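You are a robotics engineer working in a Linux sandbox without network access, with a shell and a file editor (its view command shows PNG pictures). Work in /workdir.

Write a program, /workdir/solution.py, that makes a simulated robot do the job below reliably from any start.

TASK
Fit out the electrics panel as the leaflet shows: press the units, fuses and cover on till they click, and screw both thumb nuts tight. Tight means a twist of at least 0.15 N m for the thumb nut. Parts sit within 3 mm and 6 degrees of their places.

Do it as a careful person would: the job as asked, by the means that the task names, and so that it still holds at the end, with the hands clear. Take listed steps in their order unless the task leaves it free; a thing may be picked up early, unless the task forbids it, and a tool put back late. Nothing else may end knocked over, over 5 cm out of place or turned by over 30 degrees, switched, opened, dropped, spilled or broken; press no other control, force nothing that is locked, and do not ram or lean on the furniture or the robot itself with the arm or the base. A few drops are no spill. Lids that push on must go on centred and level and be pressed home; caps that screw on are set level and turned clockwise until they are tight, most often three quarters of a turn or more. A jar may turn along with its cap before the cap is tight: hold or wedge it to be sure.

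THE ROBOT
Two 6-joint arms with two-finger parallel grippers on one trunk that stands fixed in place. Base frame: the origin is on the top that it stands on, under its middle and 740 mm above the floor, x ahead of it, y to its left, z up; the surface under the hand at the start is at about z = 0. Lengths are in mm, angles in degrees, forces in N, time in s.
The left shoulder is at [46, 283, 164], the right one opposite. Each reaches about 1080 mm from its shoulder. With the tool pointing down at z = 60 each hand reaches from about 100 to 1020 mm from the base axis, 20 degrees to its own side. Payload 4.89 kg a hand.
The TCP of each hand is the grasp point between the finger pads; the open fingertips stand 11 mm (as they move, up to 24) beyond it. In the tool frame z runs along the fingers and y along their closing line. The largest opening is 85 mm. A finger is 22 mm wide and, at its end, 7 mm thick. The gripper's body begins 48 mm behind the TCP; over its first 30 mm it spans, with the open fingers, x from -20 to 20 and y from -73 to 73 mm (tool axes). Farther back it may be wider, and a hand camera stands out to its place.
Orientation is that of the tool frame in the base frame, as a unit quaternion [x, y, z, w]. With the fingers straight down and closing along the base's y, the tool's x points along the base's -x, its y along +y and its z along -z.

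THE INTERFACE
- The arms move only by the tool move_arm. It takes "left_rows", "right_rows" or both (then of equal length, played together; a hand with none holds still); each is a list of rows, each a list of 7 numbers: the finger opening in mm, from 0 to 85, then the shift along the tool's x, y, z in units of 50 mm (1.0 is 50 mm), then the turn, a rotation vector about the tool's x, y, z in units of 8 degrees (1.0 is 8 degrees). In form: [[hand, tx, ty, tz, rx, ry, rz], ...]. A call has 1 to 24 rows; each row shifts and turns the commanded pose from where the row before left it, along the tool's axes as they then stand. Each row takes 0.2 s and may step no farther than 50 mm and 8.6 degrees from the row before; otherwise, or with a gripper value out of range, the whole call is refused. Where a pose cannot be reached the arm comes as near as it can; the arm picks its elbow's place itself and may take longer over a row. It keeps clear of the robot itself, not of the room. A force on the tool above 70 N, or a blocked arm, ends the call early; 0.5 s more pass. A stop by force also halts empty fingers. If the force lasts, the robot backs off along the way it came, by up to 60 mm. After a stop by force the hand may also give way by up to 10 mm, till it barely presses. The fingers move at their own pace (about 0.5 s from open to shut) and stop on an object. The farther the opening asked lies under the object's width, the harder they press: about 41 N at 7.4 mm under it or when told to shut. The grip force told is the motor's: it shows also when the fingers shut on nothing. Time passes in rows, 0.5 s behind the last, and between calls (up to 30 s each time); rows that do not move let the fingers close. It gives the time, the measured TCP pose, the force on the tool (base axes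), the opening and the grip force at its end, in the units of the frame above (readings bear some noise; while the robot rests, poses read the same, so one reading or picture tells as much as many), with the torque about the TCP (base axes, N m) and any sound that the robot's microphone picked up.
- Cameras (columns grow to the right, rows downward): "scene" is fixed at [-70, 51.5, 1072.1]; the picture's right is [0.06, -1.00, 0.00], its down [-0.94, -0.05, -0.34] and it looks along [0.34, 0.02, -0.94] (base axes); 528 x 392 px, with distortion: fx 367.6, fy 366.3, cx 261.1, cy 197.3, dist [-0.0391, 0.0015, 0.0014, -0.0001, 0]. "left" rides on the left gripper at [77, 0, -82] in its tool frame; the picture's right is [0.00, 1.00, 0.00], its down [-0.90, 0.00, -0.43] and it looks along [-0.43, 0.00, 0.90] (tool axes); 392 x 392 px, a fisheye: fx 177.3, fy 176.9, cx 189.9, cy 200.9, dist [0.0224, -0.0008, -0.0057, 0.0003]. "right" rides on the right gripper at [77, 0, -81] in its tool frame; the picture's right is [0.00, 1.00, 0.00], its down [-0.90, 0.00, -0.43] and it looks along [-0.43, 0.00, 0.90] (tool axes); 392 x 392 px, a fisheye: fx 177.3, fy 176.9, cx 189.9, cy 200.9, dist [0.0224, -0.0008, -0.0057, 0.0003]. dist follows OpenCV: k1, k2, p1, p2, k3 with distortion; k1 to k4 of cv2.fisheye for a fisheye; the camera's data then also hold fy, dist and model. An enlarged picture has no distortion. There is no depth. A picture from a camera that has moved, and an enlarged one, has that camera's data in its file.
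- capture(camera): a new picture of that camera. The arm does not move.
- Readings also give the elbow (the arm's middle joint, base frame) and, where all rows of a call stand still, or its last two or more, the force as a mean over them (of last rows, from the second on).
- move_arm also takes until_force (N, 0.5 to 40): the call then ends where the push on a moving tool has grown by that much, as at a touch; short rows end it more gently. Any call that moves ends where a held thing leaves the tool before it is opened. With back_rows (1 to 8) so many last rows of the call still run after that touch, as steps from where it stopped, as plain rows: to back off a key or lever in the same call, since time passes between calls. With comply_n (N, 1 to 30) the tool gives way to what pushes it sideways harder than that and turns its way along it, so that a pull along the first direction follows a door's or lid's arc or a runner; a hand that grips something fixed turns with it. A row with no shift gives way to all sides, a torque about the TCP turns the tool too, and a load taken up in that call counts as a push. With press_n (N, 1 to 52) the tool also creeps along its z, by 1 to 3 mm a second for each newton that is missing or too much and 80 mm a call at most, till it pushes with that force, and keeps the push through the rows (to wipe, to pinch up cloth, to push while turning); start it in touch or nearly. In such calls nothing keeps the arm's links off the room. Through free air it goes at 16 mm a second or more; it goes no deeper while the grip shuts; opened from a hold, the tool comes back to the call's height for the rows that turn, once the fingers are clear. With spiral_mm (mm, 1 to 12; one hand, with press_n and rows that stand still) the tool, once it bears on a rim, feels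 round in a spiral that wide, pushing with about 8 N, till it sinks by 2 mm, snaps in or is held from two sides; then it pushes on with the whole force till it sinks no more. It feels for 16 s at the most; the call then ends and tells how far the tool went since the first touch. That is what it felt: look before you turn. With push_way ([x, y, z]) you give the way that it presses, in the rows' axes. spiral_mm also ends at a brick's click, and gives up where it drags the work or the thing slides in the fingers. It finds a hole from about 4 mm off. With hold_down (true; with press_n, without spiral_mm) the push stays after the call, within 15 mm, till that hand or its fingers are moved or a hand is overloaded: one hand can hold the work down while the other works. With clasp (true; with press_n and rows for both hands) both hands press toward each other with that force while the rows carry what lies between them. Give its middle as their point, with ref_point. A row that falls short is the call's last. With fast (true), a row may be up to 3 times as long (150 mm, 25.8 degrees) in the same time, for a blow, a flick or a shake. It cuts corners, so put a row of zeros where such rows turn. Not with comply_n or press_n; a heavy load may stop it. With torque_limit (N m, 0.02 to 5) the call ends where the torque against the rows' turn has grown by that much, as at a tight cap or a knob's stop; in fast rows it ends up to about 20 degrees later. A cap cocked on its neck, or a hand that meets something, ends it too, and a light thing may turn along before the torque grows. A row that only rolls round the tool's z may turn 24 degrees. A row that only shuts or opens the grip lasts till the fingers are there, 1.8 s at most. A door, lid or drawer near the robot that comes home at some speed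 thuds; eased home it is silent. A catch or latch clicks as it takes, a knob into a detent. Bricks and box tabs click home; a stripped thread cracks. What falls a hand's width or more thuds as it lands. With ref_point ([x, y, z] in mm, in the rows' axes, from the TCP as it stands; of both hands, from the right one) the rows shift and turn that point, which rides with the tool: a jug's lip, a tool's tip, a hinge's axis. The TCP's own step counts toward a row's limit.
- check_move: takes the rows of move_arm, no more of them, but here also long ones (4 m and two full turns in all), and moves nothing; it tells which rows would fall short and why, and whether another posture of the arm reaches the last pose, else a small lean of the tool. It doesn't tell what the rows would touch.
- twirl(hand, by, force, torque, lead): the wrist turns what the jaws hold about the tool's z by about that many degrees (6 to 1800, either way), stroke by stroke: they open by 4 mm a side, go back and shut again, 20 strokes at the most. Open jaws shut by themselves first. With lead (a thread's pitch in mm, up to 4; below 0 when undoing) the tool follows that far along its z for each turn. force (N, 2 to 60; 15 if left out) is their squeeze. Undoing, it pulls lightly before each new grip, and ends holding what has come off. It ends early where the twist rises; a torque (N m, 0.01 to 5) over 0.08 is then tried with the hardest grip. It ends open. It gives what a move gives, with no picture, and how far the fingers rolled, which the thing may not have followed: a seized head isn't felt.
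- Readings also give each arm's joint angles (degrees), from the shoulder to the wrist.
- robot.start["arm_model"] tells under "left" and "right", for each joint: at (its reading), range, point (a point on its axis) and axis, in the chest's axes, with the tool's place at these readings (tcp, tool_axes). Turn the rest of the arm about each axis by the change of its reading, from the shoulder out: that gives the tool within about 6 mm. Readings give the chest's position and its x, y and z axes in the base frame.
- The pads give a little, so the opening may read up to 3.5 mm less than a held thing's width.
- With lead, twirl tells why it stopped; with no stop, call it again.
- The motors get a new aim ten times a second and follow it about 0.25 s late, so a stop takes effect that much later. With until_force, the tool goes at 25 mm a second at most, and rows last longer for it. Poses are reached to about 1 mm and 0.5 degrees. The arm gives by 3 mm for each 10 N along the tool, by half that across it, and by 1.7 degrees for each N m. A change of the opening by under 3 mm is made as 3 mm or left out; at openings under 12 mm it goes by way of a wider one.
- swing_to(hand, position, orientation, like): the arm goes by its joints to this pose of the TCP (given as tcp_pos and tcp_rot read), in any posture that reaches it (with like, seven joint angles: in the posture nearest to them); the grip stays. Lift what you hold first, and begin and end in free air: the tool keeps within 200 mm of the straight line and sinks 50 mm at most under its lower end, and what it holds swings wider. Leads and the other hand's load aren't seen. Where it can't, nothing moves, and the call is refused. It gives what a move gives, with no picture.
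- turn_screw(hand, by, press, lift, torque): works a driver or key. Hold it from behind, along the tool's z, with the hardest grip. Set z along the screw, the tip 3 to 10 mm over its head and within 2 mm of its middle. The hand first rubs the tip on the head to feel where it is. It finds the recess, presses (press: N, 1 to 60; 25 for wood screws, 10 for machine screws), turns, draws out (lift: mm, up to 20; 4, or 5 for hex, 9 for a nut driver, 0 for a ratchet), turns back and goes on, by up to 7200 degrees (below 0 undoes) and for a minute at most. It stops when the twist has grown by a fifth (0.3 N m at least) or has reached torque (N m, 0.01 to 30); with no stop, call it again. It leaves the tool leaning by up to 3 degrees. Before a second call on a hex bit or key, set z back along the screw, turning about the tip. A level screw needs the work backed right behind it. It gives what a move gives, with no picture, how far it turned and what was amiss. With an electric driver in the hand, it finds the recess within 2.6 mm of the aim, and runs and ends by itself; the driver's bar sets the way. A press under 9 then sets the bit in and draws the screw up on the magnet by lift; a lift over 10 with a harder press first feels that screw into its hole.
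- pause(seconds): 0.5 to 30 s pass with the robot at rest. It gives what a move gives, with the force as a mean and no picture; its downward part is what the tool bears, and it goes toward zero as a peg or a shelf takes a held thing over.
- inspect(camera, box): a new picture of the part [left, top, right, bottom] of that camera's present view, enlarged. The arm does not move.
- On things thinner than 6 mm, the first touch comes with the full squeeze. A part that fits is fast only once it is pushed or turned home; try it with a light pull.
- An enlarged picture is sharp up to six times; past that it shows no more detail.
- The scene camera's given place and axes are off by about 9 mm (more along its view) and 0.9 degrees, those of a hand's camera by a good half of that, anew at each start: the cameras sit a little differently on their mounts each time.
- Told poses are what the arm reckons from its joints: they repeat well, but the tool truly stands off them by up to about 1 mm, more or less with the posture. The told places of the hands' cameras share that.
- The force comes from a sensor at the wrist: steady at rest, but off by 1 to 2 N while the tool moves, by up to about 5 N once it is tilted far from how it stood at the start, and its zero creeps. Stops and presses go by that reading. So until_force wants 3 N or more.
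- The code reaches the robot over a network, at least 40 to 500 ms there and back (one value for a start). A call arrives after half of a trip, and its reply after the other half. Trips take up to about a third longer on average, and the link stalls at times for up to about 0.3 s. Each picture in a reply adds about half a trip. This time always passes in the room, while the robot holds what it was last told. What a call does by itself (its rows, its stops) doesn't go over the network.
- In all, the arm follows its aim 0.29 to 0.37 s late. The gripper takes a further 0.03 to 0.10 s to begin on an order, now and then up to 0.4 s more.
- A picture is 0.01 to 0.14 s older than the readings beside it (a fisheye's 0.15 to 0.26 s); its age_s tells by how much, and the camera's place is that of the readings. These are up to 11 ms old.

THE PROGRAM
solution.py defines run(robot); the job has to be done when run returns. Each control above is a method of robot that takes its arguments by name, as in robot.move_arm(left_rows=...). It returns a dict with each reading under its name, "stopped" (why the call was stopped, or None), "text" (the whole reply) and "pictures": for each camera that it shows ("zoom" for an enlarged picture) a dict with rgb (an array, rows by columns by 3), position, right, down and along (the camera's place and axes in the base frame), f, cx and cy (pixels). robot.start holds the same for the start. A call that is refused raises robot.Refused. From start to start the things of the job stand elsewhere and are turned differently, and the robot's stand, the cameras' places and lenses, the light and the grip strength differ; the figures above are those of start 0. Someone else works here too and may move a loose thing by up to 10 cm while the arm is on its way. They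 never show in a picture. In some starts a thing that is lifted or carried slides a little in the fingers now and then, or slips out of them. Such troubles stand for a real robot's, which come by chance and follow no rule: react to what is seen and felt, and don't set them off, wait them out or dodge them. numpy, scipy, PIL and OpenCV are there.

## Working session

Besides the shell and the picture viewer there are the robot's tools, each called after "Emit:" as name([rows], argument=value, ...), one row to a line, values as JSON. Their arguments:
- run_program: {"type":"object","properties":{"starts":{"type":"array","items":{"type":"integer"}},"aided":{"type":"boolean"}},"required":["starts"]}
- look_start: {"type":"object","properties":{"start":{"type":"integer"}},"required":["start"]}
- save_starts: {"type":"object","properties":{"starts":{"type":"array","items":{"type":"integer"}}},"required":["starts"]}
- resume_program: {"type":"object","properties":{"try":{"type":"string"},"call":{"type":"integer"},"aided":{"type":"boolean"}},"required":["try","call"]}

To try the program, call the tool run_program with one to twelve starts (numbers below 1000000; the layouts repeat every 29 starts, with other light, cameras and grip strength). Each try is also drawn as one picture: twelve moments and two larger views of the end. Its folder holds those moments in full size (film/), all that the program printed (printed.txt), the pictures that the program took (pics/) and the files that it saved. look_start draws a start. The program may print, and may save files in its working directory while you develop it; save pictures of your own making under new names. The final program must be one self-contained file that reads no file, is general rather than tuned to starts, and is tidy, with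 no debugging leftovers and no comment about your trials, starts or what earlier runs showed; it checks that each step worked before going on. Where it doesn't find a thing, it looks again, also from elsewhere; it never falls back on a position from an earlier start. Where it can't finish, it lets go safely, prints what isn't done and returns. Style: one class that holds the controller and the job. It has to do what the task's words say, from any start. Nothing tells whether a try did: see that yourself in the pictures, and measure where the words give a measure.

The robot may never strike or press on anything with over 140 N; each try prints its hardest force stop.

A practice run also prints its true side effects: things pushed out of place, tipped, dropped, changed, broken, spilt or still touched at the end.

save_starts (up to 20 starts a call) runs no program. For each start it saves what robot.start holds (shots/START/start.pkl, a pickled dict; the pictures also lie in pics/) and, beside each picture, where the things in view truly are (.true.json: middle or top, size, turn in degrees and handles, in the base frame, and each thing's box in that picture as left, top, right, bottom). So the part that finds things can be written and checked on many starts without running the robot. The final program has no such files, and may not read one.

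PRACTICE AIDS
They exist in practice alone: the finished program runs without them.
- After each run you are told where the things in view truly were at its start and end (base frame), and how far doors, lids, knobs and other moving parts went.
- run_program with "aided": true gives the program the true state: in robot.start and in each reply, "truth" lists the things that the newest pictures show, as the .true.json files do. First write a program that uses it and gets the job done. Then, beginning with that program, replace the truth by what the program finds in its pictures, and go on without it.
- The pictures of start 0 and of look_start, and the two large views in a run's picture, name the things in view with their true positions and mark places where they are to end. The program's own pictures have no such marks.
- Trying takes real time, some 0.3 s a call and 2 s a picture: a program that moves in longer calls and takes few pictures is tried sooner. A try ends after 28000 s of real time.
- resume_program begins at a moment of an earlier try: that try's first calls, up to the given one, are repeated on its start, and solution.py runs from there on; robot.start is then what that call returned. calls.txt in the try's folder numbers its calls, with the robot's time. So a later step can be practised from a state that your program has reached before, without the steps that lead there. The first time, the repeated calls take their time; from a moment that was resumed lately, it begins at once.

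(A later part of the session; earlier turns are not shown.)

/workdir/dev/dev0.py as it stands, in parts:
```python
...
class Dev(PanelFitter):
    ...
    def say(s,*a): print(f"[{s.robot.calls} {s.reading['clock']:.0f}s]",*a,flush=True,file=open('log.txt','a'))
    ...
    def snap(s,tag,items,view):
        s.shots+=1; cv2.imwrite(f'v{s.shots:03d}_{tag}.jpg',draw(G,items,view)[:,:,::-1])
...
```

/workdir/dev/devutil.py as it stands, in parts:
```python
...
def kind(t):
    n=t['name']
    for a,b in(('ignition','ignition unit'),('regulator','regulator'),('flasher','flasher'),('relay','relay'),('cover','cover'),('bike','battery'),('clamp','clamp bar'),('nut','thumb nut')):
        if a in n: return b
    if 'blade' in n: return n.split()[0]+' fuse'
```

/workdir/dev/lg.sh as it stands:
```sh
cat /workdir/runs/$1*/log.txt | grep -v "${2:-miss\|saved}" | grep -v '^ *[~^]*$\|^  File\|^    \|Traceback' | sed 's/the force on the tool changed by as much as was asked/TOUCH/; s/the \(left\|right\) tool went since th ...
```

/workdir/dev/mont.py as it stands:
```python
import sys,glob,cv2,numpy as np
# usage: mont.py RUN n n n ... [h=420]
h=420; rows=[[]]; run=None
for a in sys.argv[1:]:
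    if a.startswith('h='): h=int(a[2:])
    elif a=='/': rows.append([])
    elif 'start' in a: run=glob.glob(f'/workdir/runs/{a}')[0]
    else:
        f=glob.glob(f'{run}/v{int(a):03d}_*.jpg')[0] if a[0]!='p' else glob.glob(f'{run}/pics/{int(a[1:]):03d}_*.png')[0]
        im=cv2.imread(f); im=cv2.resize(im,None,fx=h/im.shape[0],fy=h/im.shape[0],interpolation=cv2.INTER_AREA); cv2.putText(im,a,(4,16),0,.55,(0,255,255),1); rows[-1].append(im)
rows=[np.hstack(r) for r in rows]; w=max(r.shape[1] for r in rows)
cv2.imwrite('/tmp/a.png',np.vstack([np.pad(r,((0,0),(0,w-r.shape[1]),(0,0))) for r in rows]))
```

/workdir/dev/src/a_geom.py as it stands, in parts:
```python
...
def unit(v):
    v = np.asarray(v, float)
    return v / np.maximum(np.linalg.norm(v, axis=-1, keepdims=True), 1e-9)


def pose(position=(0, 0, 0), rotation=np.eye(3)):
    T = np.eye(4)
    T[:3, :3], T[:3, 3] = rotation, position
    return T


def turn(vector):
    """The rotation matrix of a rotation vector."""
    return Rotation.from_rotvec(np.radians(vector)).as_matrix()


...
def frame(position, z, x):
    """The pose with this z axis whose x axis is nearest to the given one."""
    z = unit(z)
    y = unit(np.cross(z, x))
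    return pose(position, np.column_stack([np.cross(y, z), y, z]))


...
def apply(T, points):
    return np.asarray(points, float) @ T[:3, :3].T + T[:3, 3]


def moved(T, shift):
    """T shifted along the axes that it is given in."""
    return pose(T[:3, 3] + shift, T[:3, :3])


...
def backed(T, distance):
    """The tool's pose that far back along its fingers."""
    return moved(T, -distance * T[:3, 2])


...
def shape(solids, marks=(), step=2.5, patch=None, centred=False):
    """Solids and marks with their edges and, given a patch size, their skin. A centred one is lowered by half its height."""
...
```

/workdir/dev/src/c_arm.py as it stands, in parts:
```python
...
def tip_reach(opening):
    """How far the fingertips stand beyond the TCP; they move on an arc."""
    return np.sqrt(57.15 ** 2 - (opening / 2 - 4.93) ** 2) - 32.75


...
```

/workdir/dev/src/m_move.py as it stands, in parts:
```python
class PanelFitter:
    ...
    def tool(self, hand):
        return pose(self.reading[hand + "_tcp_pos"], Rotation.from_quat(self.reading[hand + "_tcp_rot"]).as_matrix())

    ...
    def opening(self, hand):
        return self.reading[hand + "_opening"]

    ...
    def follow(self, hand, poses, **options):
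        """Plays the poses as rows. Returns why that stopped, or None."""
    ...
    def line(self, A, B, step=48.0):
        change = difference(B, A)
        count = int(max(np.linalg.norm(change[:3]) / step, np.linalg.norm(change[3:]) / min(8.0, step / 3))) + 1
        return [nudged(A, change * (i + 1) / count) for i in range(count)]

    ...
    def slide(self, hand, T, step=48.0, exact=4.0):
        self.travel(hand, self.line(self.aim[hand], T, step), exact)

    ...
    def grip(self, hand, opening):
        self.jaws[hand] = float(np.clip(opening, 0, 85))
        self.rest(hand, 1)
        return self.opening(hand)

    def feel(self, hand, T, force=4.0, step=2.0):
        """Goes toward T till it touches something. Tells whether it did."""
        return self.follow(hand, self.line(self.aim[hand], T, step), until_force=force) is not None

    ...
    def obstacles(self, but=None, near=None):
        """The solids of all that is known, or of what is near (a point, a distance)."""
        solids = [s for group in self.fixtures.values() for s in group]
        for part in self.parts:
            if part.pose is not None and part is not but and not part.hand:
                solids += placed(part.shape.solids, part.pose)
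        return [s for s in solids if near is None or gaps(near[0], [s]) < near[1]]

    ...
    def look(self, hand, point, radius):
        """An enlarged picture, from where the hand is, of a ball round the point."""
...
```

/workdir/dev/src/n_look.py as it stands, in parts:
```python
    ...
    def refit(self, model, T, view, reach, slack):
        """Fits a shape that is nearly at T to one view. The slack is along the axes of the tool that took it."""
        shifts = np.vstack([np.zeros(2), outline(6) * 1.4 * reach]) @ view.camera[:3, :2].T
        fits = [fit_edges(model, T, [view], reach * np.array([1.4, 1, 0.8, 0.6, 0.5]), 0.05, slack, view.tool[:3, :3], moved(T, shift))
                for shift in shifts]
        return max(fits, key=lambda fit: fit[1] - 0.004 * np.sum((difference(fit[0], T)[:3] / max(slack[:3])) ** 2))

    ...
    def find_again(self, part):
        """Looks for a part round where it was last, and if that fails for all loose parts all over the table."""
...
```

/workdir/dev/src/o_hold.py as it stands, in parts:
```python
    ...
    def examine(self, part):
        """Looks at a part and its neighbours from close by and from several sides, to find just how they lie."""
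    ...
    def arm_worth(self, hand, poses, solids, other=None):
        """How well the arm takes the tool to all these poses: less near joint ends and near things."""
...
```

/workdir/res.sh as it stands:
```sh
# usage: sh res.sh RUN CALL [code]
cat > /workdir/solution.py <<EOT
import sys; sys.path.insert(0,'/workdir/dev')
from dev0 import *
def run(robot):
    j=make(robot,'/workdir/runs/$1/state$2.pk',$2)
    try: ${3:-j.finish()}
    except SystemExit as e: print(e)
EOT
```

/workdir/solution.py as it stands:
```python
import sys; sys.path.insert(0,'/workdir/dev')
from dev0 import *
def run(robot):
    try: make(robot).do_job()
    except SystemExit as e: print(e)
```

View /tmp/a.png

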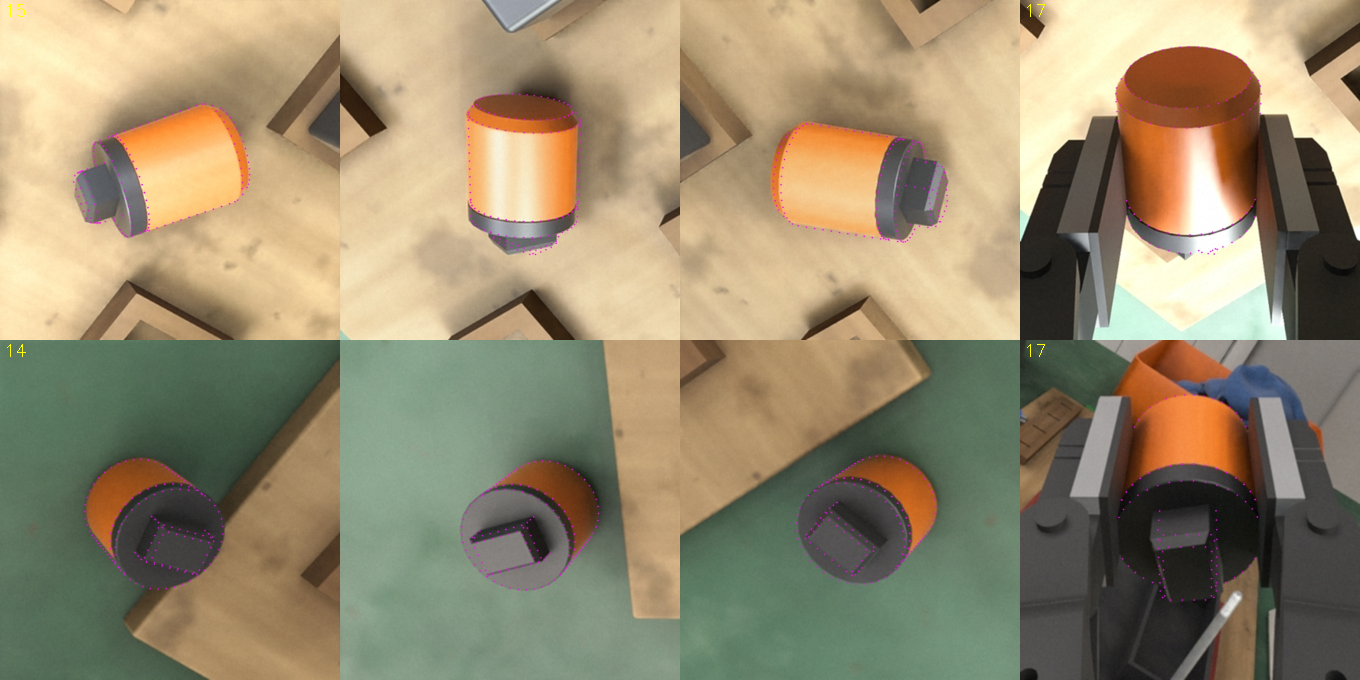

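```bash
cd /workdir/dev; sh lg.sh 028_start3 "miss\|saved\|pulled\|panel\|SANK" 200 | grep -B3 -A1 "TROUBLE\|STOP" | cut -c1-215 | head -70
```

```text
[87 126s] held ignition unit right b0.78 [0.2 0. -0.8] [-0.5 0.5 -0.3] err [1.5 -0.2 0.2] tilt 0.8/0 v3
[92 135s] held ignition unit right b0.72 [-0.5 0.2 0.3] [-0.3 -0.4 -0.1] err [0.2 1. 0.3] tilt 0.3/1 v4
[96 139s] felt off [0.8 -0.5 7.5 -0.2 0.2 -0.1] F [-0.6 -0.4 -0.3] M [-0.08, 0.03, 0.01] op 24.0 ['TOUCH']
[97 142s] STOP stopped in row 2 (right hand): SANK; the commanded pose is now the measured one snap ['fit', 'advance', 'insert', 'press']
[97 142s] pressed off [-0.2 -1.8 0.1 0.4 -0.5 0.2] F [-2.6 -2.2 9.2] M [-0.08, 0.1, -0.04] op 24.0 ['went: [-1.0, -1.3, -7.5]', 'heard: snap', 'SANK']
--
[135 198s] held regulator left b0.80 [-1.2 0. -0.3] [-0.1 -0.4 -0.2] err [0.4 1.1 -0.5] tilt 50.6/51 v11
[141 215s] held regulator left b0.78 [-0.2 -0.1 0.2] [-0.1 -0.2 -0. ] err [-0.7 0.8 0.1] tilt 0.1/0 v12
[150 224s] felt off [0.8 -0.1 8.5 -0. 0. -0.4] F [0.1 0. -0.7] M [0.0, 0.05, 0.01] op 26.0 ['TOUCH']
[151 229s] STOP stopped in row 2 (left hand): SANK; the commanded pose is now the measured one snap ['fit', 'advance', 'insert', 'press']
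[151 229s] pressed off [-0.2 -1.6 -0.5 -0.4 -0.2 0.2] F [-0.3 1.1 7.3] M [-0.06, -0.03, 0.01] op 26.0 ['went: [-1.0, -1.8, -9.0]', 'heard: snap', 'SANK']
[153 232s] ----- flasher
[163 253s] exam flasher right q0.27 [380. -392. 31.] err [30.5 116.5 4.3] tilt 174.6/89 v14
[163 253s] exam flasher right q0.27 [379. -393. 31.] err [30.2 115.7 4.3] tilt 178.4/89 v15
[163 253s] TROUBLE RuntimeError('it was not made out from close by') | advance examine 
[171 277s] spot flasher 0.77 [349.4 -509.3 23.3] err 4
--
[207 337s] held flasher left b0.76 [-0.9 0.1 -0.8] [0.1 -0.3 0. ] err [0.8 1.8 0.3] tilt 43.9/44 v21
[214 353s] held flasher left b0.81 [0. 0. 0.] [0. 0.2 0. ] err [-0.5 0.2 0.5] tilt 0.3/0 v22
[218 357s] felt off [-0.1 -0.2 7.1 -0.1 0.1 -0.1] F [-0.1 1.2 -0.9] M [-0.02, 0.08, 0.03] op 29.5 ['TOUCH']
[219 365s] STOP stopped in row 2 (left hand): SANK; the commanded pose is now the measured one snap ['fit', 'advance', 'insert', 'press']
[219 365s] pressed off [-0.5 0.2 0. 0.1 -0.8 0.8] F [-1.4 1.6 7.2] M [-0.05, 0.02, 0.04] op 29.5 ['went: [-0.6, 0.2, -1.1]', 'heard: snap', 'SANK']
[221 368s] ----- relay
[232 393s] exam relay right q0.24 [252. 243. 15.] err [-124.7 640.3 -10.6] tilt 163.4/90 v24
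[232 393s] exam relay right q0.23 [251. 243. 16.] err [-125.5 640.2 -9.6] tilt 163.4/90 v25
[232 393s] TROUBLE RuntimeError('it was not made out from close by') | advance examine 
[238 405s] spot relay 0.49 [258.6 241.4 14.6] err 649
[244 416s] exam relay right q0.33 [255. 242. 14.] err [-122. 639. -11.6] tilt 158.3/90 v26
[244 416s] exam relay right q0.34 [256. 242. 15.] err [-121.5 638.8 -10.6] tilt 157.9/90 v27
[244 416s] TROUBLE RuntimeError('it was not made out from close by') | advance examine 
[250 427s] spot relay NONE
--
[319 546s] held relay left b0.80 [0.4 0. -0.3] [-0.4 0. 0.1] err [0.2 0.8 1. ] tilt 51.6/51 v33
[326 566s] held relay left b0.81 [-0.4 0.1 0.1] [-0.1 -0. 0. ] err [0.4 1.4 1. ] tilt 0.3/1 v34
[332 572s] felt off [-0.4 -0.5 7.1 -0.4 -0.1 0.2] F [-0.7 -0.4 -0.4] M [-0.05, -0.05, 0.02] op 28.0 ['TOUCH']
[333 580s] STOP stopped in row 2 (left hand): SANK; the commanded pose is now the measured one snap ['fit', 'advance', 'insert', 'press']
[333 580s] pressed off [-0.9 -1.4 -0.4 0.2 0.1 -0. ] F [-1.9 0. 7.7] M [-0.14, 0.04, 0.04] op 28.0 ['went: [-0.3, -0.7, -1.4]', 'heard: snap', 'SANK']
--
[375 644s] held red fuse left b0.70 [0.1 0.5 0.3] [0. 0.8 0. ] err [1.1 0. -0.5] tilt 17.0/15 v41
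[380 652s] held red fuse left b0.67 [-0. 0. 0.1] [0. 0.3 -0. ] err [0.9 0.5 -0.9] tilt 0.6/2 v42
[387 659s] felt off [0.6 0.3 5. -0.4 0.1 -0.4] F [-0.1 -0.4 0.6] M [0.04, 0.0, 0.02] op 6.5 ['TOUCH']
[388 663s] STOP stopped in row 2 (left hand): SANK; the commanded pose is now the measured one snap ['fit', 'advance', 'insert', 'press']
[388 663s] pressed off [1.1 -0.1 -1.6 0.3 0.3 -0.4] F [-0.1 0.8 10.3] M [0.05, 0.05, 0.0] op 6.5 ['went: [0.1, -0.1, -5.9]', 'heard: snap', 'SANK']
--
[427 716s] held blue fuse right b0.70 [-0.9 -0.1 -0.3] [0.1 1. -0.1] err [0.5 0.5 0.1] tilt 28.0/27 v49
[433 729s] held blue fuse right b0.66 [-0.2 0.3 0.3] [0.1 0.3 -0.2] err [0.8 0.8 -0.7] tilt 0.5/1 v50
[439 734s] felt off [0.1 -0.6 7. 0.2 0. -0.2] F [-0.3 0.3 0.6] M [-0.03, -0.06, 0.04] op 6.5 ['TOUCH']
[440 740s] STOP stopped in row 2 (right hand): SANK; the commanded pose is now the measured one snap ['fit', 'advance', 'insert', 'press']
[440 740s] pressed off [-2.3 -1.2 -0.9 -0. 0.2 -0.2] F [-0.7 -0.1 10.4] M [-0.09, -0.02, 0.03] op 6.5 ['went: [-2.3, -0.7, -7.6]', 'heard: snap', 'SANK']
--
[482 804s] held yellow fuse right b0.64 [-0.2 -0.4 0.3] [-0.1 1.1 0. ] err [0.2 -0.1 -0.8] tilt 42.1/41 v57
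[489 821s] held yellow fuse right b0.67 [-0.2 0.2 0.2] [-0.1 -0. 0.2] err [1.3 1.3 -0.1] tilt 0.3/2 v58
[492 824s] felt off [0.1 -0.2 6.8 0.1 -0.1 0. ] F [0.4 0.4 0.5] M [-0.03, 0.02, 0.04] op 6.5 ['TOUCH']
[493 830s] STOP stopped in row 2 (right hand): SANK; the commanded pose is now the measured one snap ['fit', 'advance', 'insert', 'press']
[493 830s] pressed off [-2.2 -1.2 -0.6 -0. 0.1 0. ] F [-0.1 -0.4 10.3] M [-0.03, 0.02, 0.05] op 6.5 ['went: [-2.2, -1.2, -7.5]', 'heard: snap', 'SANK']
--
[508 861s] plan left False -0.81 20.0 11.0 [-0.3 -22. 1.2] [0. 0. -10.] 178
[510 863s] pre green fuse left b0.73 [0.9 -0.6 0. ] [0. 0. -0.1] err [0.7 0.7 0.2] tilt 87.6/87 v61
[513 867s] close_on off [0.1 -0.1 -2. 0.2 -0.2 -0.2] F [0.2 0.7 0.2] M [-0.09, 0.09, -0.01] op 34.5 ['TOUCH']
[515 869s] STOP stopped in row 1 (left hand): the force on the tool passed its limit at 70 N (the readings are from after the stop); the commanded pose is now the measured one None ['take', 'close_on'
[518 873s] TROUBLE RuntimeError('the fingers did not shut on it') | advance pick take close_on 
[525 884s] exam green fuse left q0.22 [173. 77. 9.] err [-3.7 11.9 6.5] tilt 65.8/87 v62
[525 884s] exam green fuse left q0.41 [173. 71. 7.] err [-3.6 6. 3.7] tilt 45.0/87 v63
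[525 884s] TROUBLE RuntimeError('it was not made out from close by') | advance examine 
[531 896s] spot green fuse 0.81 [176.9 66.4 2.5] err 2
--
[542 926s] plan left False -1.22 26.0 15.0 [3.9 21.7 4.4] [0. 0. -10.] 203
[544 927s] pre green fuse left b0.62 [0.1 -0.8 0. ] [-0. 0. 0.2] err [0.8 1.5 0.3] tilt 87.5/87 v65
[547 932s] close_on off [-1. -0.2 -2.7 0. 0. -0.1] F [0.5 0.2 -0.1] M [-0.01, 0.11, 0.0] op 40.5 ['TOUCH']
[549 934s] STOP stopped in row 1 (left hand): the held thing left the tool; the commanded pose is now the measured one None ['take', 'close_on', 'grip', 'rest']
```

```bash
cd /workdir/dev; cat src/b_edge.py src/e_regions.py
```

```text
# ----------------------------------------------------------------------------
# Fitting shapes to the edges in pictures. A view is an enlarged picture with
# its camera's pose, its lens and the solids that may hide something in it.
# ----------------------------------------------------------------------------


def project(view, points):
    v = (points - view.camera[:3, 3]) @ view.camera[:3, :3]
    return view.centre + view.f * v[..., :2] / np.maximum(v[..., 2:], 1.0)


def sample(image, uv):
    """The image at the pixel positions uv (rows x columns x 2)."""
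    return cv2.remap(image, uv.astype(np.float32), None, cv2.INTER_LINEAR, borderMode=cv2.BORDER_REPLICATE)


def in_picture(view, uv, border=4):
    return np.all((uv > border) & (uv < np.array(view.rgb.shape[1::-1]) - 1 - border), -1)


def tone(view, blur):
    """The picture, blurred, on a scale that evens out edges in bright and in dark places."""
    if blur not in view.tones:
        view.tones[blur] = np.log(cv2.GaussianBlur(view.rgb.astype(np.float32), (0, 0), blur) + 25)
    return view.tones[blur]


def visible_edges(model, T, view):
    """The edge points of the model at T that the view shows, and how their pixels move with them."""
    e, eye = model.edges, apply(inverse(T), view.camera[:3, 3])
    rays = unit(eye - e.points)
    trust, rim = edge_trust(e, rays)
    keep = np.flatnonzero(trust)
    rim, middle = rim[keep], unit(e.n1[keep] + e.n2[keep])
    across = unit(np.cross(e.ways[keep], rays[keep]))
    across *= np.where(np.sum(across * middle, 1) < 0, -1.0, 1.0)[:, None]
    points = e.points[keep] + e.rounding[keep, None] * np.where(rim[:, None], across, middle)
    world = apply(T, points)
    uv = project(view, world)
    seen = in_picture(view, uv) & ~hidden(points, eye, model.solids)
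    seen[seen] = ~hidden(world[seen], view.camera[:3, 3], view.screens, 0.5)
    keep, rim, world, uv, across = keep[seen], rim[seen], world[seen], uv[seen], across[seen] @ T[:3, :3].T
    along = unit(project(view, world + 0.1 * e.ways[keep] @ T[:3, :3].T) - uv)
    normal = along[:, ::-1] * [1, -1]
    normal *= np.where(np.sum(normal * (project(view, world + 0.1 * across) - uv), 1) < 0, -1.0, 1.0)[:, None]
    depth = (world - view.camera[:3, 3]) @ view.camera[:3, 2]
    slope = np.c_[normal, -np.sum(normal * (uv - view.centre), 1) / view.f] @ view.camera[:3, :3].T
    return Record(index=keep, rim=rim, world=world, uv=uv, along=along, normal=normal, slope=slope,
                  scale=view.f / depth, trust=trust[keep])


def match_edges(model, T, view, reach):
    """Adds to the visible edges how far (mm) the picture's nearest edge lies from each, and how clear it is."""
    m = visible_edges(model, T, view)
    m.offset = m.clear = np.zeros(len(m.uv))
    if not len(m.uv):
        return m
    half = 12
    pitch = max(0.6, reach * np.median(m.scale) / half)
    blur = 0.8 if pitch < 1.1 else 1.4 if pitch < 2.2 else 2.4
    steps = np.arange(-half - 2, half + 3) * pitch
    line = m.uv[:, None] + steps[:, None] * m.normal[:, None]
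    lanes = [sample(tone(view, blur), line + side * 2 * blur * m.along[:, None]) for side in (-1, 0, 1)]
    profile = sum(lanes) / 3
    rise = np.linalg.norm(profile[:, 2:] - profile[:, :-2], axis=2) / (2 * pitch)
    drift = np.linalg.norm(lanes[2] - lanes[0], axis=2)[:, 1:-1] / (4 * blur)
    strength = np.maximum(rise - drift, 0) * blur
    clear = strength ** 2 / (strength ** 2 + 0.025 ** 2)
    peak = (rise[:, 1:-1] >= rise[:, :-2]) & (rise[:, 1:-1] >= rise[:, 2:])
    near = np.exp(-2 * (steps[2:-2] / (reach * m.scale[:, None])) ** 2)
    merit = peak * near * clear[:, 1:-1] * strength[:, 1:-1] ** 0.3
    best, rows = merit.argmax(1), np.arange(len(m.uv))
    a, b, c = (rise[rows, best + i] for i in range(3))
    fraction = np.clip(0.5 * (a - c) / np.minimum(a - 2 * b + c, -1e-9), -0.5, 0.5)
    m.offset = (steps[best + 2] + fraction * pitch) / m.scale
    m.clear = clear[rows, best + 1] * (merit[rows, best] > 0)
    return m


def edge_rows(m, centre):
    """How the matched offsets change with a step (shift, and turn about the centre) of the model."""
    return np.c_[m.slope, np.radians(np.cross(m.world - centre, m.slope))]


def edge_weights(m, residual, width):
    return m.trust * m.clear / (1 + (residual / width) ** 2) ** 2


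def fit_edges(model, T, views, reaches, play=0.4, slack=(10,) * 6, axes=np.eye(3), guess=None):
    """Moves the model from T, or from a better guess, onto the edges in the views. Each view may be off by about the play (mm).

    The slack tells how far T may be off, in shifts along and turns about the axes.
    Returns the pose and the share of its outline that the views bear out.
    """
    start, T, shifts = T, T if guess is None else guess, np.zeros((len(views), 3))
    axes = np.kron(np.eye(2), axes)
    hold = np.diag(np.r_[np.zeros(6), np.full(shifts.size, 1 / play ** 2)])
    hold[:6, :6] = axes @ np.diag(1 / np.square(slack)) @ axes.T
    for reach in reaches:
        matches = [match_edges(model, moved(T, shift), view, reach) for view, shift in zip(views, shifts)]
        m = Record(**{key: np.concatenate([vars(one)[key] for one in matches])
                      for key in ("offset", "clear", "trust", "rim")})
        rows = np.vstack([np.c_[edge_rows(one, T[:3, 3]), np.kron(which, one.slope)]
                          for one, which in zip(matches, np.eye(len(views)))])
        strain, step = np.r_[difference(T, start), shifts.ravel()], np.zeros(len(hold))
        for width in (reach / 1.5, reach / 2.5, reach / 3.5):
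            weighted = rows.T * edge_weights(m, m.offset - rows @ step, width) * 3 / reach ** 2
            step = np.linalg.solve(weighted @ rows + hold, weighted @ m.offset - hold @ strain)
        T, shifts = nudged(T, step[:6]), shifts + step[6:].reshape(-1, 3)
    borne = m.clear / (1 + ((m.offset - rows @ step) / (0.4 * reach)) ** 2)
    return T, np.sum(borne * m.trust) / (np.sum(m.trust) + 3)


# ----------------------------------------------------------------------------
# Finding shapes by their colours. A sight is a view whose pixels tell, for each
# colour, how much they speak for (+1) or against (-1) a surface of that colour.
# ----------------------------------------------------------------------------

COLOUR_WEIGHTS = np.float32([  # for each of the COLOURS, the weights of the terms in colour_terms
    (6.9, 7.8, 14.5, -1.8, -20.8, -3.3, 12.5, 0.1, 18.9, 1.2, 3.7, -0.8, -1.0, 3.9, 5.1, -1.2),
    (4.8, 6.4, -2.6, -0.9, -15.5, 2.9, 6.2, 8.0, -9.6, -0.1, 7.4, 1.9, -0.9, 1.1, 3.8, 2.2),
    (-0.6, 0.0, 13.2, -0.7, 7.1, -0.4, -1.1, 5.4, 10.3, -3.0, 1.6, 3.3, -0.2, -1.0, -5.9, 0.5),
    (-1.6, 4.4, 7.9, -0.1, 6.5, -1.1, 5.4, 6.0, 5.0, 2.5, 1.3, 2.1, -0.4, -1.4, -2.1, 0.7),
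    (-2.9, -1.5, -3.4, 5.8, 1.9, -1.4, 7.7, -20.5, 0.5, 5.4, -4.5, -3.4, 1.5, 0.6, -1.2, 1.5),
    (-4.5, -5.1, -7.5, -1.1, 6.6, 3.5, -6.1, -1.2, 3.4, -4.3, -9.1, 0.7, 1.9, -4.1, 2.4, 0.9),
    (-3.8, -6.7, -2.3, -2.4, 8.9, 2.4, 6.3, 6.6, 1.5, -4.2, -1.6, 5.4, -0.2, 0.6, 3.1, 1.6),
    (2.5, -18.9, -4.9, -1.0, -2.4, -1.9, -7.6, -15.9, -8.5, -3.5, -1.8, -1.0, -0.7, 4.8, 1.7, -4.1),
    (-0.8, 13.7, -14.8, 2.2, 7.7, -0.7, -23.3, 11.3, -21.5, 5.9, 3.1, -8.2, 0.0, -4.6, -6.9, -2.1)])
GROUND = [COLOURS.index("mat"), COLOURS.index("wood")]
GROUND_CHROMA = np.array([(-0.21, -0.15), (0.18, -0.26)])


def chroma(rgb):
    """Two numbers for the colour, whatever the brightness, and one for the brightness."""
    logs = np.log(rgb.astype(np.float32) + 12)
    return logs @ np.float32([[1, 0, 1 / 3], [-1, -1, 1 / 3], [0, 1, 1 / 3]])


def colour_cast(views):
    """How the colours of the mat and the board differ in these pictures from those under white light."""
    pixels = np.vstack([chroma(view.rgb[::6, ::6]).reshape(-1, 3)[:, :2] for view in views])
    cast = np.zeros(2)
    for width in (0.12, 0.09, 0.07, 0.06, 0.06):
        misses = pixels[:, None] - GROUND_CHROMA - cast
        weights = np.exp(-np.sum(misses ** 2, 2) / (2 * width ** 2))
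        cast += np.einsum("ij,ijk->k", weights, misses) / weights.sum()
    return cast


def colour_terms(view, cast):
    """For each pixel: terms made of its colour, its brightness and that of the ground round it."""
    c = chroma(cv2.GaussianBlur(view.rgb, (0, 0), 0.8)) - np.float32([*cast, 4.7])
    few = c[::8, ::8]
    ground = np.exp(-np.sum((few[..., None, :2] - GROUND_CHROMA) ** 2, -1) / (2 * 0.06 ** 2))
    sums = np.dstack([(ground * (few[..., 2:] - [-0.15, 0.15])).sum(-1), ground.sum(-1)])
    sums = cv2.GaussianBlur(sums, (0, 0), 8) + 0.2 * sums.mean((0, 1)) + [0, 1e-3]
    lit = cv2.resize(np.float32(sums[..., 0] / sums[..., 1]), c.shape[1::-1])
    u, v, b = np.moveaxis(c, -1, 0)
    s, d = np.hypot(u, v), b - lit
    return np.dstack([np.ones_like(u), u, v, b, s, d, u * u, u * v, v * v, u * b, v * b, s * b, b * b, u * d, v * d, d * d])


def evidence(view, cast):
    if "evidence" not in view.tones:
        merit = colour_terms(view, cast) @ COLOUR_WEIGHTS.T
        shares = np.exp(merit - merit.max(-1, keepdims=True))
        shares /= shares.sum(-1, keepdims=True)
        ground = shares[..., GROUND].sum(-1, keepdims=True)
        odds = np.log((shares + 0.02) / (ground + 0.3 * (1 - ground - shares).clip(0) + 0.02))
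        view.tones["evidence"] = np.ascontiguousarray((odds / 3).clip(-1, 1).transpose(2, 0, 1)[:GROUND[0]])
    return view.tones["evidence"]


def sight(view, cast, point, radius, blur, solids, size=96):
    """The evidence round the point, blurred by so many mm. What the robot or the solids hide counts for nothing,
    nor does their colour where they lie behind."""
    eye = view.camera[:3, 3]
    distance = np.linalg.norm(point - eye)
    camera = frame(eye, point - eye, view.camera[:3, 0])
    grid = np.stack(np.meshgrid(*[np.linspace(-radius, radius, size)] * 2), -1)
    plane = point + grid @ camera[:3, :2].T
    uv = project(view, plane)
    some = plane[1::3, 1::3].reshape(-1, 3)
    blind = hidden(some, eye, view.screens, 2.0) | shaded(some, eye, *view.arms)
    known = np.ones((GROUND[0], len(some)), bool)
    for s in solids:
        if gaps(eye + np.linspace(0, 1.8, 25)[:, None] * (point - eye), [s]).min() < 1.5 * radius + 20:
            front = hidden(some, eye, [s], 1.0)
            blind |= front
            if COLOURS.index(s.colour) < len(known):
                known[COLOURS.index(s.colour)] &= ~hidden(eye + 1.8 * (some - eye), eye, [s], 1.0)

    def full(mask):
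        return mask.reshape(size // 3, -1).repeat(3, 0).repeat(3, 1)

    shown = in_picture(view, uv, 1) & ~full(blind)
    shown[[0, -1]] = shown[:, [0, -1]] = False
    maps = [sample(plain, uv) * shown for plain in evidence(view, cast)]
    sigma = blur * size / (2 * radius)
    maps = [cv2.GaussianBlur(np.where(full(sure), one, np.minimum(one, 0)), (0, 0), sigma) for one, sure in zip(maps, known)]
    shades = sample(tone(view, max(0.8, 0.7 * radius / size * view.f / distance)), uv)
    du, dv = (cv2.Sobel(shades, cv2.CV_32F, *order) / 8 for order in ((1, 0), (0, 1)))
    streaks = np.dstack([np.sum(dv * dv - du * du, 2), -2 * np.sum(du * dv, 2)])
    streaks *= (shown / (np.sum(du * du + dv * dv, 2) + 0.07 ** 2))[..., None]
    return Record(f=distance * (size - 1) / (2 * radius), size=size, camera=camera, distance=distance,
                  streaks=cv2.GaussianBlur(streaks, (0, 0), sigma) * np.hypot(sigma, 1), maps=np.vstack(maps), shown=shown[size // 3:-size // 3, size // 3:-size // 3].mean())


def seen_in(s, poses, points):
    """The poses in the sight's frame, the direction toward its eye in theirs, and the points' pixels and nearness."""
    A = np.float32(inverse(s.camera) @ poses)
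    v = A[:, :3, :3] @ points.T + A[:, :3, 3:]
    toward = unit(-np.einsum("mij,mi->mj", A[:, :3, :3], v.mean(2))).astype(np.float32)
    near = 1 / np.maximum(v[:, 2], 1)
    u, w = ((v[:, i] * near * np.float32(s.f) + np.float32(s.size - 1) / 2).clip(0, s.size - 1) for i in (0, 1))
    return A, toward, u, w, near


def coverage(skin, poses, sights):
    """For each pose: the evidence summed over the shape as the sights show it, and the shape's area in them."""
    total = np.zeros((2, len(poses)))
    for s in sights:
        _, toward, u, w, near = seen_in(s, poses, skin.points)
        areas = np.maximum(toward @ skin.facing.T, 0) * skin.seen[(toward @ DIRECTIONS.T).argmax(1)] * near ** 2
        found = cv2.remap(s.maps, u, w + np.float32(skin.colours * s.size), cv2.INTER_LINEAR)
        total += np.array([np.sum(areas * found, 1), areas.sum(1)]) * s.distance ** 2
    return total


def likeness(sketch, poses, sights):
    """For each pose: how well the streaks in the sights run along the shape's edges (1 at best)."""
    total = np.zeros(len(poses))
    for s in sights:
        A, toward, u, w, _ = seen_in(s, poses, sketch.points)
        du, dw = np.moveaxis(A[:, :2, :3] @ sketch.ways.T, 1, 0)
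        found = cv2.remap(s.streaks, u, w, cv2.INTER_LINEAR)
        along = (found[..., 0] * (du * du - dw * dw) + found[..., 1] * 2 * du * dw) / (du * du + dw * dw + 1e-6)
        lengths = sketch.lengths[(toward @ DIRECTIONS.T).argmax(1)]
        total += np.sum(lengths * along.clip(-0.3, 1), 1) / (0.7 * lengths.sum(1) + 0.3 * sketch.usual)
    return total / len(sights)


def jittered(poses, spread, random):
    steps = random.normal(size=(len(poses), 6)) * spread * random.uniform(0.2, 1.2, (len(poses), 1))
    result = poses.copy()
    result[:, :3, :3] = turn(steps[:, 3:]) @ poses[:, :3, :3]
    result[:, :3, 3] += steps[:, :3]
    return result


def climb(merit, poses, spread, counts, random, tries=6):
    """Improves ever fewer of the best poses by ever smaller random steps. Returns them, the best first."""
    merits = merit(poses)
    for count, scale in zip(counts, np.geomspace(1, 0.25, len(counts))):
        best = np.argsort(-merits)[:count]
        poses, merits = poses[best], merits[best]
        trials = jittered(poses.repeat(tries, 0), np.multiply(spread, scale), random)
        gains = merit(trials).reshape(-1, tries)
        better = gains.max(1) > merits
        poses[better] = trials.reshape(-1, tries, 4, 4)[better, gains.argmax(1)[better]]
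        merits = np.maximum(merits, gains.max(1))
    return poses[np.argsort(-merits)], -np.sort(-merits)
```

```bash
cd /workdir/dev; cat > tr.sh <<'EOF'
# usage: sh tr.sh RUN [from-pattern] [lines before]
sh /workdir/dev/lg.sh $1 "miss\|saved\|pulled\|panel\|STOP.*sank" 400 | sed -n "/${2:-.}/,\$p" | grep -B${3:-2} "TROUBLE\|STOP\|GUARD" | sed "s/; the commanded pose is now the measured one//; s/RuntimeError//; s/ M \[[^]]*\]//; s/stopped in row . //" | grep -v '^--' | cut -c1-170
EOF
sh tr.sh 028_start3 "549 934" | head -24; echo 13; sh tr.sh 028_start13 . 2 | sed -n '1,9p;22,50p'
```

```text
[549 934s] STOP (left hand): the held thing left the tool None ['take', 'close_on', 'grip', 'rest']
[552 938s] TROUBLE ('the fingers did not shut on it') | advance pick take close_on 
[778 1380s] exam thumb nut right q0.49 [246. 238. 11.] err [-1.8 1.1 -0.4] tilt 109.9/90 v100
[778 1380s] exam thumb nut right q0.53 [251. 238. 8.] err [2.8 0.9 -3.3] tilt 122.7/90 v101
[778 1380s] TROUBLE ('it was not made out from close by') | advance examine 
[868 1672s] tightened off [-0.7 0. -1.6 0.1 0.3 -70. ] F [0.1 -0.7 0.5] op 34.8 ['fingers rolled: 646.0', 'strokes: 6', 'stopped: the twist at the wrist rose to the torqu
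[872 1675s] sits thumb nut right b0.00 [0. 0. 0.] [0. 0. 0.] err [0.1 0.3 1. ] tilt 0.0/0 v113
[872 1675s] TROUBLE ('the nut did not get tight') | tighten 
13
[354 640s] plan right False -4.1 26.0 15.0 [0. 23.5 2.2] [-1.3 5.7 -8.1] 1
[356 642s] pre blue fuse right b0.32 [0.1 -0.7 0. ] [0. 0. -0.1] err [1.9 0.9 0.3] tilt 87.2/87 v44
[357 644s] TROUBLE ('it is no longer where it was') | advance pick take 
[370 673s] plan right False -4.34 25.0 14.0 [-0.2 -23.7 2. ] [-1.6 5.7 -8.1] 2
[372 675s] pre blue fuse right b0.32 [0.2 -0.5 0. ] [0. 0. 0.] err [1.8 0.6 0.1] tilt 87.2/87 v46
[373 677s] TROUBLE ('it is no longer where it was') | advance pick take 
[385 707s] plan right False -4.05 26.0 15.0 [-3.2 23.6 0.4] [-1. 5.8 -8.1] 0
[387 709s] pre blue fuse right b0.29 [0.2 -0.9 -0. ] [0. -0. -0.] err [2.1 0.7 0.3] tilt 87.1/87 v48
[388 711s] TROUBLE ('it is no longer where it was') | advance pick take 
[747 1413s] plan left True -0.31 46 46 [0. 0. 41.] [-0.1 1. -9.9] 227
[749 1415s] pre battery left b0.32 [-0.2 -1.8 0. ] [-0. 0. -1.1] err [-0.2 4.1 3.4] tilt 5.9/0 v94
[750 1416s] TROUBLE ('it is no longer where it was') | advance pick take 
[914 1977s] tightened off [0.3 0.6 -1.8 -0.4 0.8 -72.6] F [-0.7 -0.7 -0.6] op 34.8 ['fingers rolled: 662.0', 'strokes: 6', 'stopped: the twist at the wrist rose to the to
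[918 1981s] sits thumb nut right b0.00 [0. 0. 0.] [0. 0. 0.] err [1.7 0.3 1. ] tilt 0.0/0 v119
[918 1981s] TROUBLE ('the nut did not get tight') | tighten 
[922 2000s] tightened off [-0.1 -0.1 1.2 -0. -0.1 -5.4] F [-1. -0.3 -0.3] op 34.8 ['fingers rolled: 0.0', 'strokes: 2', 'stopped: the twist at the wrist rose to the torqu
[926 2004s] sits thumb nut right b0.00 [0. 0. 0.] [0. 0. 0.] err [1.7 0.3 1. ] tilt 0.0/0 v120
[926 2004s] TROUBLE ('the nut did not get tight') | tighten 
[930 2021s] tightened off [-0.1 0.1 0.4 -0.1 -0.2 -5.6] F [-0.9 -0.6 -0.3] op 34.8 ['fingers rolled: 0.0', 'strokes: 2', 'stopped: the twist at the wrist rose to the torq
[934 2026s] sits thumb nut right b0.00 [0. 0. 0.] [0. 0. 0.] err [1.7 0.3 1. ] tilt 0.0/0 v121
[934 2026s] TROUBLE ('the nut did not get tight') | tighten 
```

```bash
cd /workdir/dev; python mont.py h=300 028_start13 44 94 119 028_start3 113 61 / 101 65 ; sh lg.sh 028_start13 | sed -n '/----- battery/,/----- clamp/p' | head -6; sh lg.sh 028_start13 "miss\|saved\|panel\|STOP" 150| sed -n '/----- clamp/,$p' | grep "felt\|pressed\|twirl\|sits\|at nut" | head -22 | cut -c1-150
```

```text
[735 1387s] ----- battery
[744 1408s] exam battery left q0.61 [434. 372. 62.] err [1.3 5.2 3.5] tilt 5.9/0 v93
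[747 1413s] plan left True -0.31 46 46 [0. 0. 41.] [-0.1 1. -9.9] 227
[749 1415s] pre battery left b0.32 [-0.2 -1.8 0. ] [-0. 0. -1.1] err [-0.2 4.1 3.4] tilt 5.9/0 v94
[750 1416s] TROUBLE RuntimeError('it is no longer where it was') | advance pick take 
[757 1429s] exam battery left q0.98 [434. 368. 58.] err [0.6 1. -0.2] tilt 0.4/0 v95
[819 1536s] felt off [0.1 -0.6 23.2 0.2 -0.2 -0.1] F [-0.3 -1.8 -1.8] M [0.22, 0.07, -0.05] op 18.0 ['TOUCH']
[820 1545s] pressed off [-0.3 -0.5 0.7 -0.1 -0.3 0.1] F [-0.6 -2. 4.9] M [0.22, 0.05, -0.04] op 18.0 ['went: [-0.1, 0.1, -0.7]', 'SANK']
[824 1549s] sits clamp bar right b0.67 [0.3 -0.7 -1.5] [0. 0.3 0.1] err [2.2 0.3 1.5] tilt 0.3/0 v106
[860 1623s] felt off [-0.5 -0.1 14.2 -0.1 0.1 -0.1] F [-0.8 -1.2 -1.1] M [0.19, 0.04, 0.0] op 22.8 ['TOUCH']
[861 1628s] pressed off [-0.9 -0.5 7.1 0.8 -0.4 -0.1] F [-2.1 -1.9 6.1] M [0.34, 0.03, 0.01] op 22.8 ['went: [-0.2, -0.4, -0.1]', 'SANK']
[862 1693s] twirl off [-0.4 0.3 -1.4 0.5 2.4 -179.4] F [-0.4 -2.1 -0.2] M [0.29, -0.06, 0.0] op 34.8 ['fingers rolled: 1080.0', 'strokes: 7']
[863 1731s] twirl off [0.2 -1. -1.5 -0.4 -1.2 60.3] F [-0.5 -1.6 -0.4] M [0.2, -0.09, -0.01] op 34.8 ['fingers rolled: 480.0', 'strokes: 4']
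[867 1735s] sits thumb nut right b0.50 [0.5 -0.3 -1. ] [-0. -0. 0.] err [1.1 0.4 0. ] tilt 0.0/0 v112
[901 1796s] felt off [-0.4 -0.1 15.2 0.2 -0.2 0.2] F [-0.5 -2.8 0.5] M [0.32, -0.09, 0.0] op 22.8 ['TOUCH']
[902 1802s] pressed off [0.1 -1.3 6.5 0.2 0.4 0.1] F [-1.8 -4.6 6.6] M [0.35, 0.08, 0.0] op 22.8 ['went: [0.4, -1.5, -8.4]', 'SANK']
[903 1863s] twirl off [-0.8 -2.2 -0.5 0.3 -0.6 -9.6] F [-0.6 -1.4 -0.2] M [0.25, -0.05, 0.01] op 34.8 ['fingers rolled: 910.0', 'strokes: 6']
[904 1913s] twirl off [-0.5 -0.3 -1.8 -0.3 -1.2 70.2] F [-0.6 -1.2 -0.3] M [0.21, -0.04, 0.0] op 34.8 ['fingers rolled: 650.0', 'strokes: 5']
[908 1917s] sits thumb nut right b0.62 [-0.6 -0.8 -1.3] [-0.1 -0. 0.2] err [0.9 0.6 0.8] tilt 0.1/0 v118
[913 1930s] at nut off [0.2 -0.1 0.7 -0. 0.2 -0.2] F [-0.5 -0.9 -0.3] M [0.15, -0.07, 0.01] op 36.7 []
[914 1977s] twirl off [0.3 0.6 -2.3 -0.4 0.8 -72.6] F [-0.7 -0.7 -0.6] M [0.07, -0.05, 0.0] op 34.8 ['fingers rolled: 662.0', 'strokes: 6', 'stopped: 
[918 1981s] sits thumb nut right b0.00 [0. 0. 0.] [0. 0. 0.] err [1.7 0.3 1. ] tilt 0.0/0 v119
[921 1988s] at nut off [-0.1 -0.2 0.8 -0. -0.3 -0.2] F [-1.3 -0.2 -0.5] M [0.07, -0.15, 0.02] op 37.7 []
[922 2000s] twirl off [-0.1 -0.1 0.7 -0. -0.1 -5.4] F [-1. -0.3 -0.3] M [0.07, -0.13, -0.03] op 34.8 ['fingers rolled: 0.0', 'strokes: 2', 'stopped: t
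[926 2004s] sits thumb nut right b0.00 [0. 0. 0.] [0. 0. 0.] err [1.7 0.3 1. ] tilt 0.0/0 v120
[929 2009s] at nut off [-0.1 0. 0.2 -0.1 -0.1 -0. ] F [-0.4 -0.5 0. ] M [0.08, -0.05, 0.0] op 37.9 []
[930 2021s] twirl off [-0.1 0.1 -0.1 -0.1 -0.2 -5.6] F [-0.9 -0.6 -0.3] M [0.08, -0.06, 0.0] op 34.8 ['fingers rolled: 0.0', 'strokes: 2', 'stopped: t
[934 2026s] sits thumb nut right b0.00 [0. 0. 0.] [0. 0. 0.] err [1.7 0.3 1. ] tilt 0.0/0 v121
```

View /tmp/a.png

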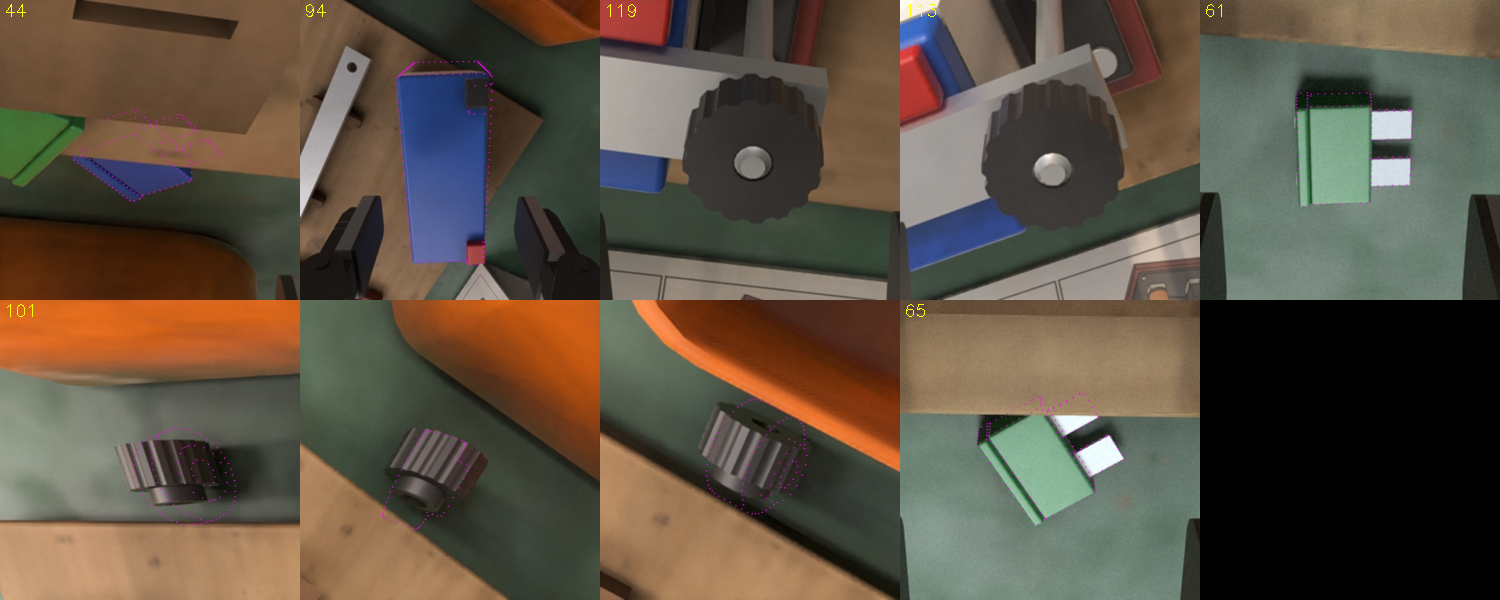

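```bash
cd /workdir/dev; cat > x_rough.py <<'EOF'
from dev0 import *
def trial(j,p,theta,mode,lean=0):
    hand=j.examine(p)
    hull=apply(p.pose,p.shape.hull); w=unit(p.pose[:3,0]*[1,1,0]); axis=turn(Z*theta)@w
    width=np.ptp(hull@axis); c=apply(p.pose,(0,0,2)); c=c+axis*((hull@axis).min()+width/2-c@axis)
    ground=hull[:,2].min(); opening=width+8
    best=None
    for s in (1,-1):
        R=frame((0,0,0),turn(axis*lean)@-Z,np.cross(axis*s,-Z))[:3,:3]
        T=backed(pose(np.r_[c[:2],ground+0.8+11*abs(R[2,0])],R),tip_reach(19)); wth=j.arm_worth(hand,[T,backed(T,50)],j.obstacles(but=p))
        if best is None or wth>best[0]: best=(wth,T)
    T=best[1]; j.go(hand,backed(T,30),opening,exact=1.9)
    view=j.look(hand,p.pose[:3,3],25); F,b=j.refit(p.shape,p.pose,view,1.4,(2,2,.1,.2,.2,1)); T=moved(T,(F-p.pose)[:3,3])
    j.slide(hand,backed(T,10),exact=1.9); j.feel(hand,backed(T,3),step=5); t=j.feel(hand,backed(T,-5),step=1)
    z0=j.tool(hand)[2,3]; out=[]
    j.slide(hand,backed(j.tool(hand),0.3 if 'low' in mode else 1.5)); out.append(f'dz {j.tool(hand)[2,3]-z0:.1f}')
    for o in ([width+1.5,width-1.5,width-4.5] if 'step' in mode else [width-2] if 'one' in mode else [0]):
        j.grip(hand,o); out.append(f"{o:.0f}>{j.opening(hand)} g{j.reading[hand+'_grasp_force']:.0f}"+(' STOP' if j.reading['stopped'] else ''))
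    a=j.aim[hand]; j.follow(hand,j.line(a,moved(a,20*Z),6)+[moved(a,20*Z)]*2)
    view=j.look(hand,c+20*Z,30); j.snap('x',[],view)
    t=[t for t in (j.robot.truth['things'] if isinstance(j.robot.truth,dict) else j.robot.truth) if kind(t)==p.name]
    j.say('TRIAL',theta,mode,lean,f'w{width:.1f}',out,j.opening(hand),t and (np.array(t[0]['centre'])-F[:3,3],t[0]['tilt']),f'v{j.shots}')
    j.feel(hand,moved(a,Z),4,2); j.grip(hand,opening+4); j.slide(hand,backed(j.aim[hand],50))
    j.look(hand,c,80); t=[t for t in (j.robot.truth['things'] if isinstance(j.robot.truth,dict) else j.robot.truth) if kind(t)==p.name]
    if t: p.pose=pose(t[0]['centre'],p.pose[:3,:3])
def experiment(j,i,L):
    for a in L:
        try: trial(j,j.parts[i],*a)
        except RuntimeError as e: j.say('TRIAL err',a,e); j.find_again(j.parts[i])
EOF
cd ..; sh res.sh 028_start8 65 "import x_rough; x_rough.experiment(j,5,[(90,'low one'),(90,'one'),(90,'low shut'),(65,'low one'),(45,'low one'),(30,'low one'),(115,'low step'),(135,'low step'),(90,'low one',35),(60,'low one',35),(90,'shut')])"; ls runs/028_start8/state6*
```

```text
runs/028_start8/state65.pk
```

Emit:
resume_program(try="028_start8", call=65, aided=true)

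```text
start 8: the program ran to its end; ended at 434 s after 149 calls; force stops 0; side effects: none; picture: runs/029_start8/film.png
truly, at the start (base frame, mm): bike battery middle [467.0, 304.0, 58.0], turned 23.0 degrees; battery clamp bar middle [348.0, 217.0, 26.0], turned -90.0 degrees; thumb nut middle [295.0, 342.0, 7.0], turned 169.0 degrees; thumb nut middle [165.0, 250.0, 7.0], turned 95.0 degrees; red blade fuse middle [178.0, -57.0, 3.0], turned -67.0 degrees; blue blade fuse middle [138.0, 247.0, 3.0], turned -76.0 degrees; yellow blade fuse middle [255.0, 319.0, 15.0], turned 98.0 degrees; green blade fuse middle [270.0, 197.0, 15.0], turned 140.0 degrees; fuse cover middle [233.0, -310.0, 25.0], turned -90.0 degrees; ignition unit middle [465.0, -304.0, 38.0], turned -46.0 degrees; finned regulator middle [433.0, -415.0, 25.0], turned 139.0 degrees; starter relay middle [343.0, -270.0, 32.0], turned -90.0 degrees; flasher can middle [389.0, -316.0, 27.0], turned 49.0 degrees; electrics leaflet middle [620.0, -29.0, 133.0], turned -91.0 degrees; electrics panel middle [363.0, -45.0, 76.0], turned -90.0 degrees; electrics board middle [343.0, -45.0, 11.0], turned -90.0 degrees
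truly, at the end (base frame, mm): bike battery middle [467.0, 304.0, 58.0], turned 23.0 degrees; battery clamp bar middle [348.0, 217.0, 26.0], turned -90.0 degrees; thumb nut middle [295.0, 342.0, 7.0], turned 169.0 degrees; thumb nut middle [165.0, 250.0, 7.0], turned 95.0 degrees; red blade fuse middle [178.0, -57.0, 3.0], turned -67.0 degrees; blue blade fuse middle [107.0, 300.0, 3.0], turned -76.0 degrees; yellow blade fuse middle [255.0, 319.0, 15.0], turned 98.0 degrees; green blade fuse middle [270.0, 197.0, 15.0], turned 140.0 degrees; fuse cover middle [233.0, -310.0, 25.0], turned -90.0 degrees; ignition unit middle [465.0, -304.0, 38.0], turned -46.0 degrees; finned regulator middle [433.0, -415.0, 25.0], turned 139.0 degrees; starter relay middle [343.0, -270.0, 32.0], turned -90.0 degrees; flasher can middle [389.0, -316.0, 27.0], turned 49.0 degrees; orange washing basket middle [342.0, 489.0, 43.0], turned -89.0 degrees; blue work shirt middle [364.0, 497.0, 48.0], its own corners (two of the hem, then the upper outer ends) [[355.0, 591.0, 8.0], [384.0, 487.0, 6.0], [233.0, 575.0, 16.0], [424.0, 567.0, 5.0]], the middle of its top edge [333.0, 385.0, 8.0], 12% lying open; electrics board middle [343.0, -45.0, 11.0], turned -90.0 degrees
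```

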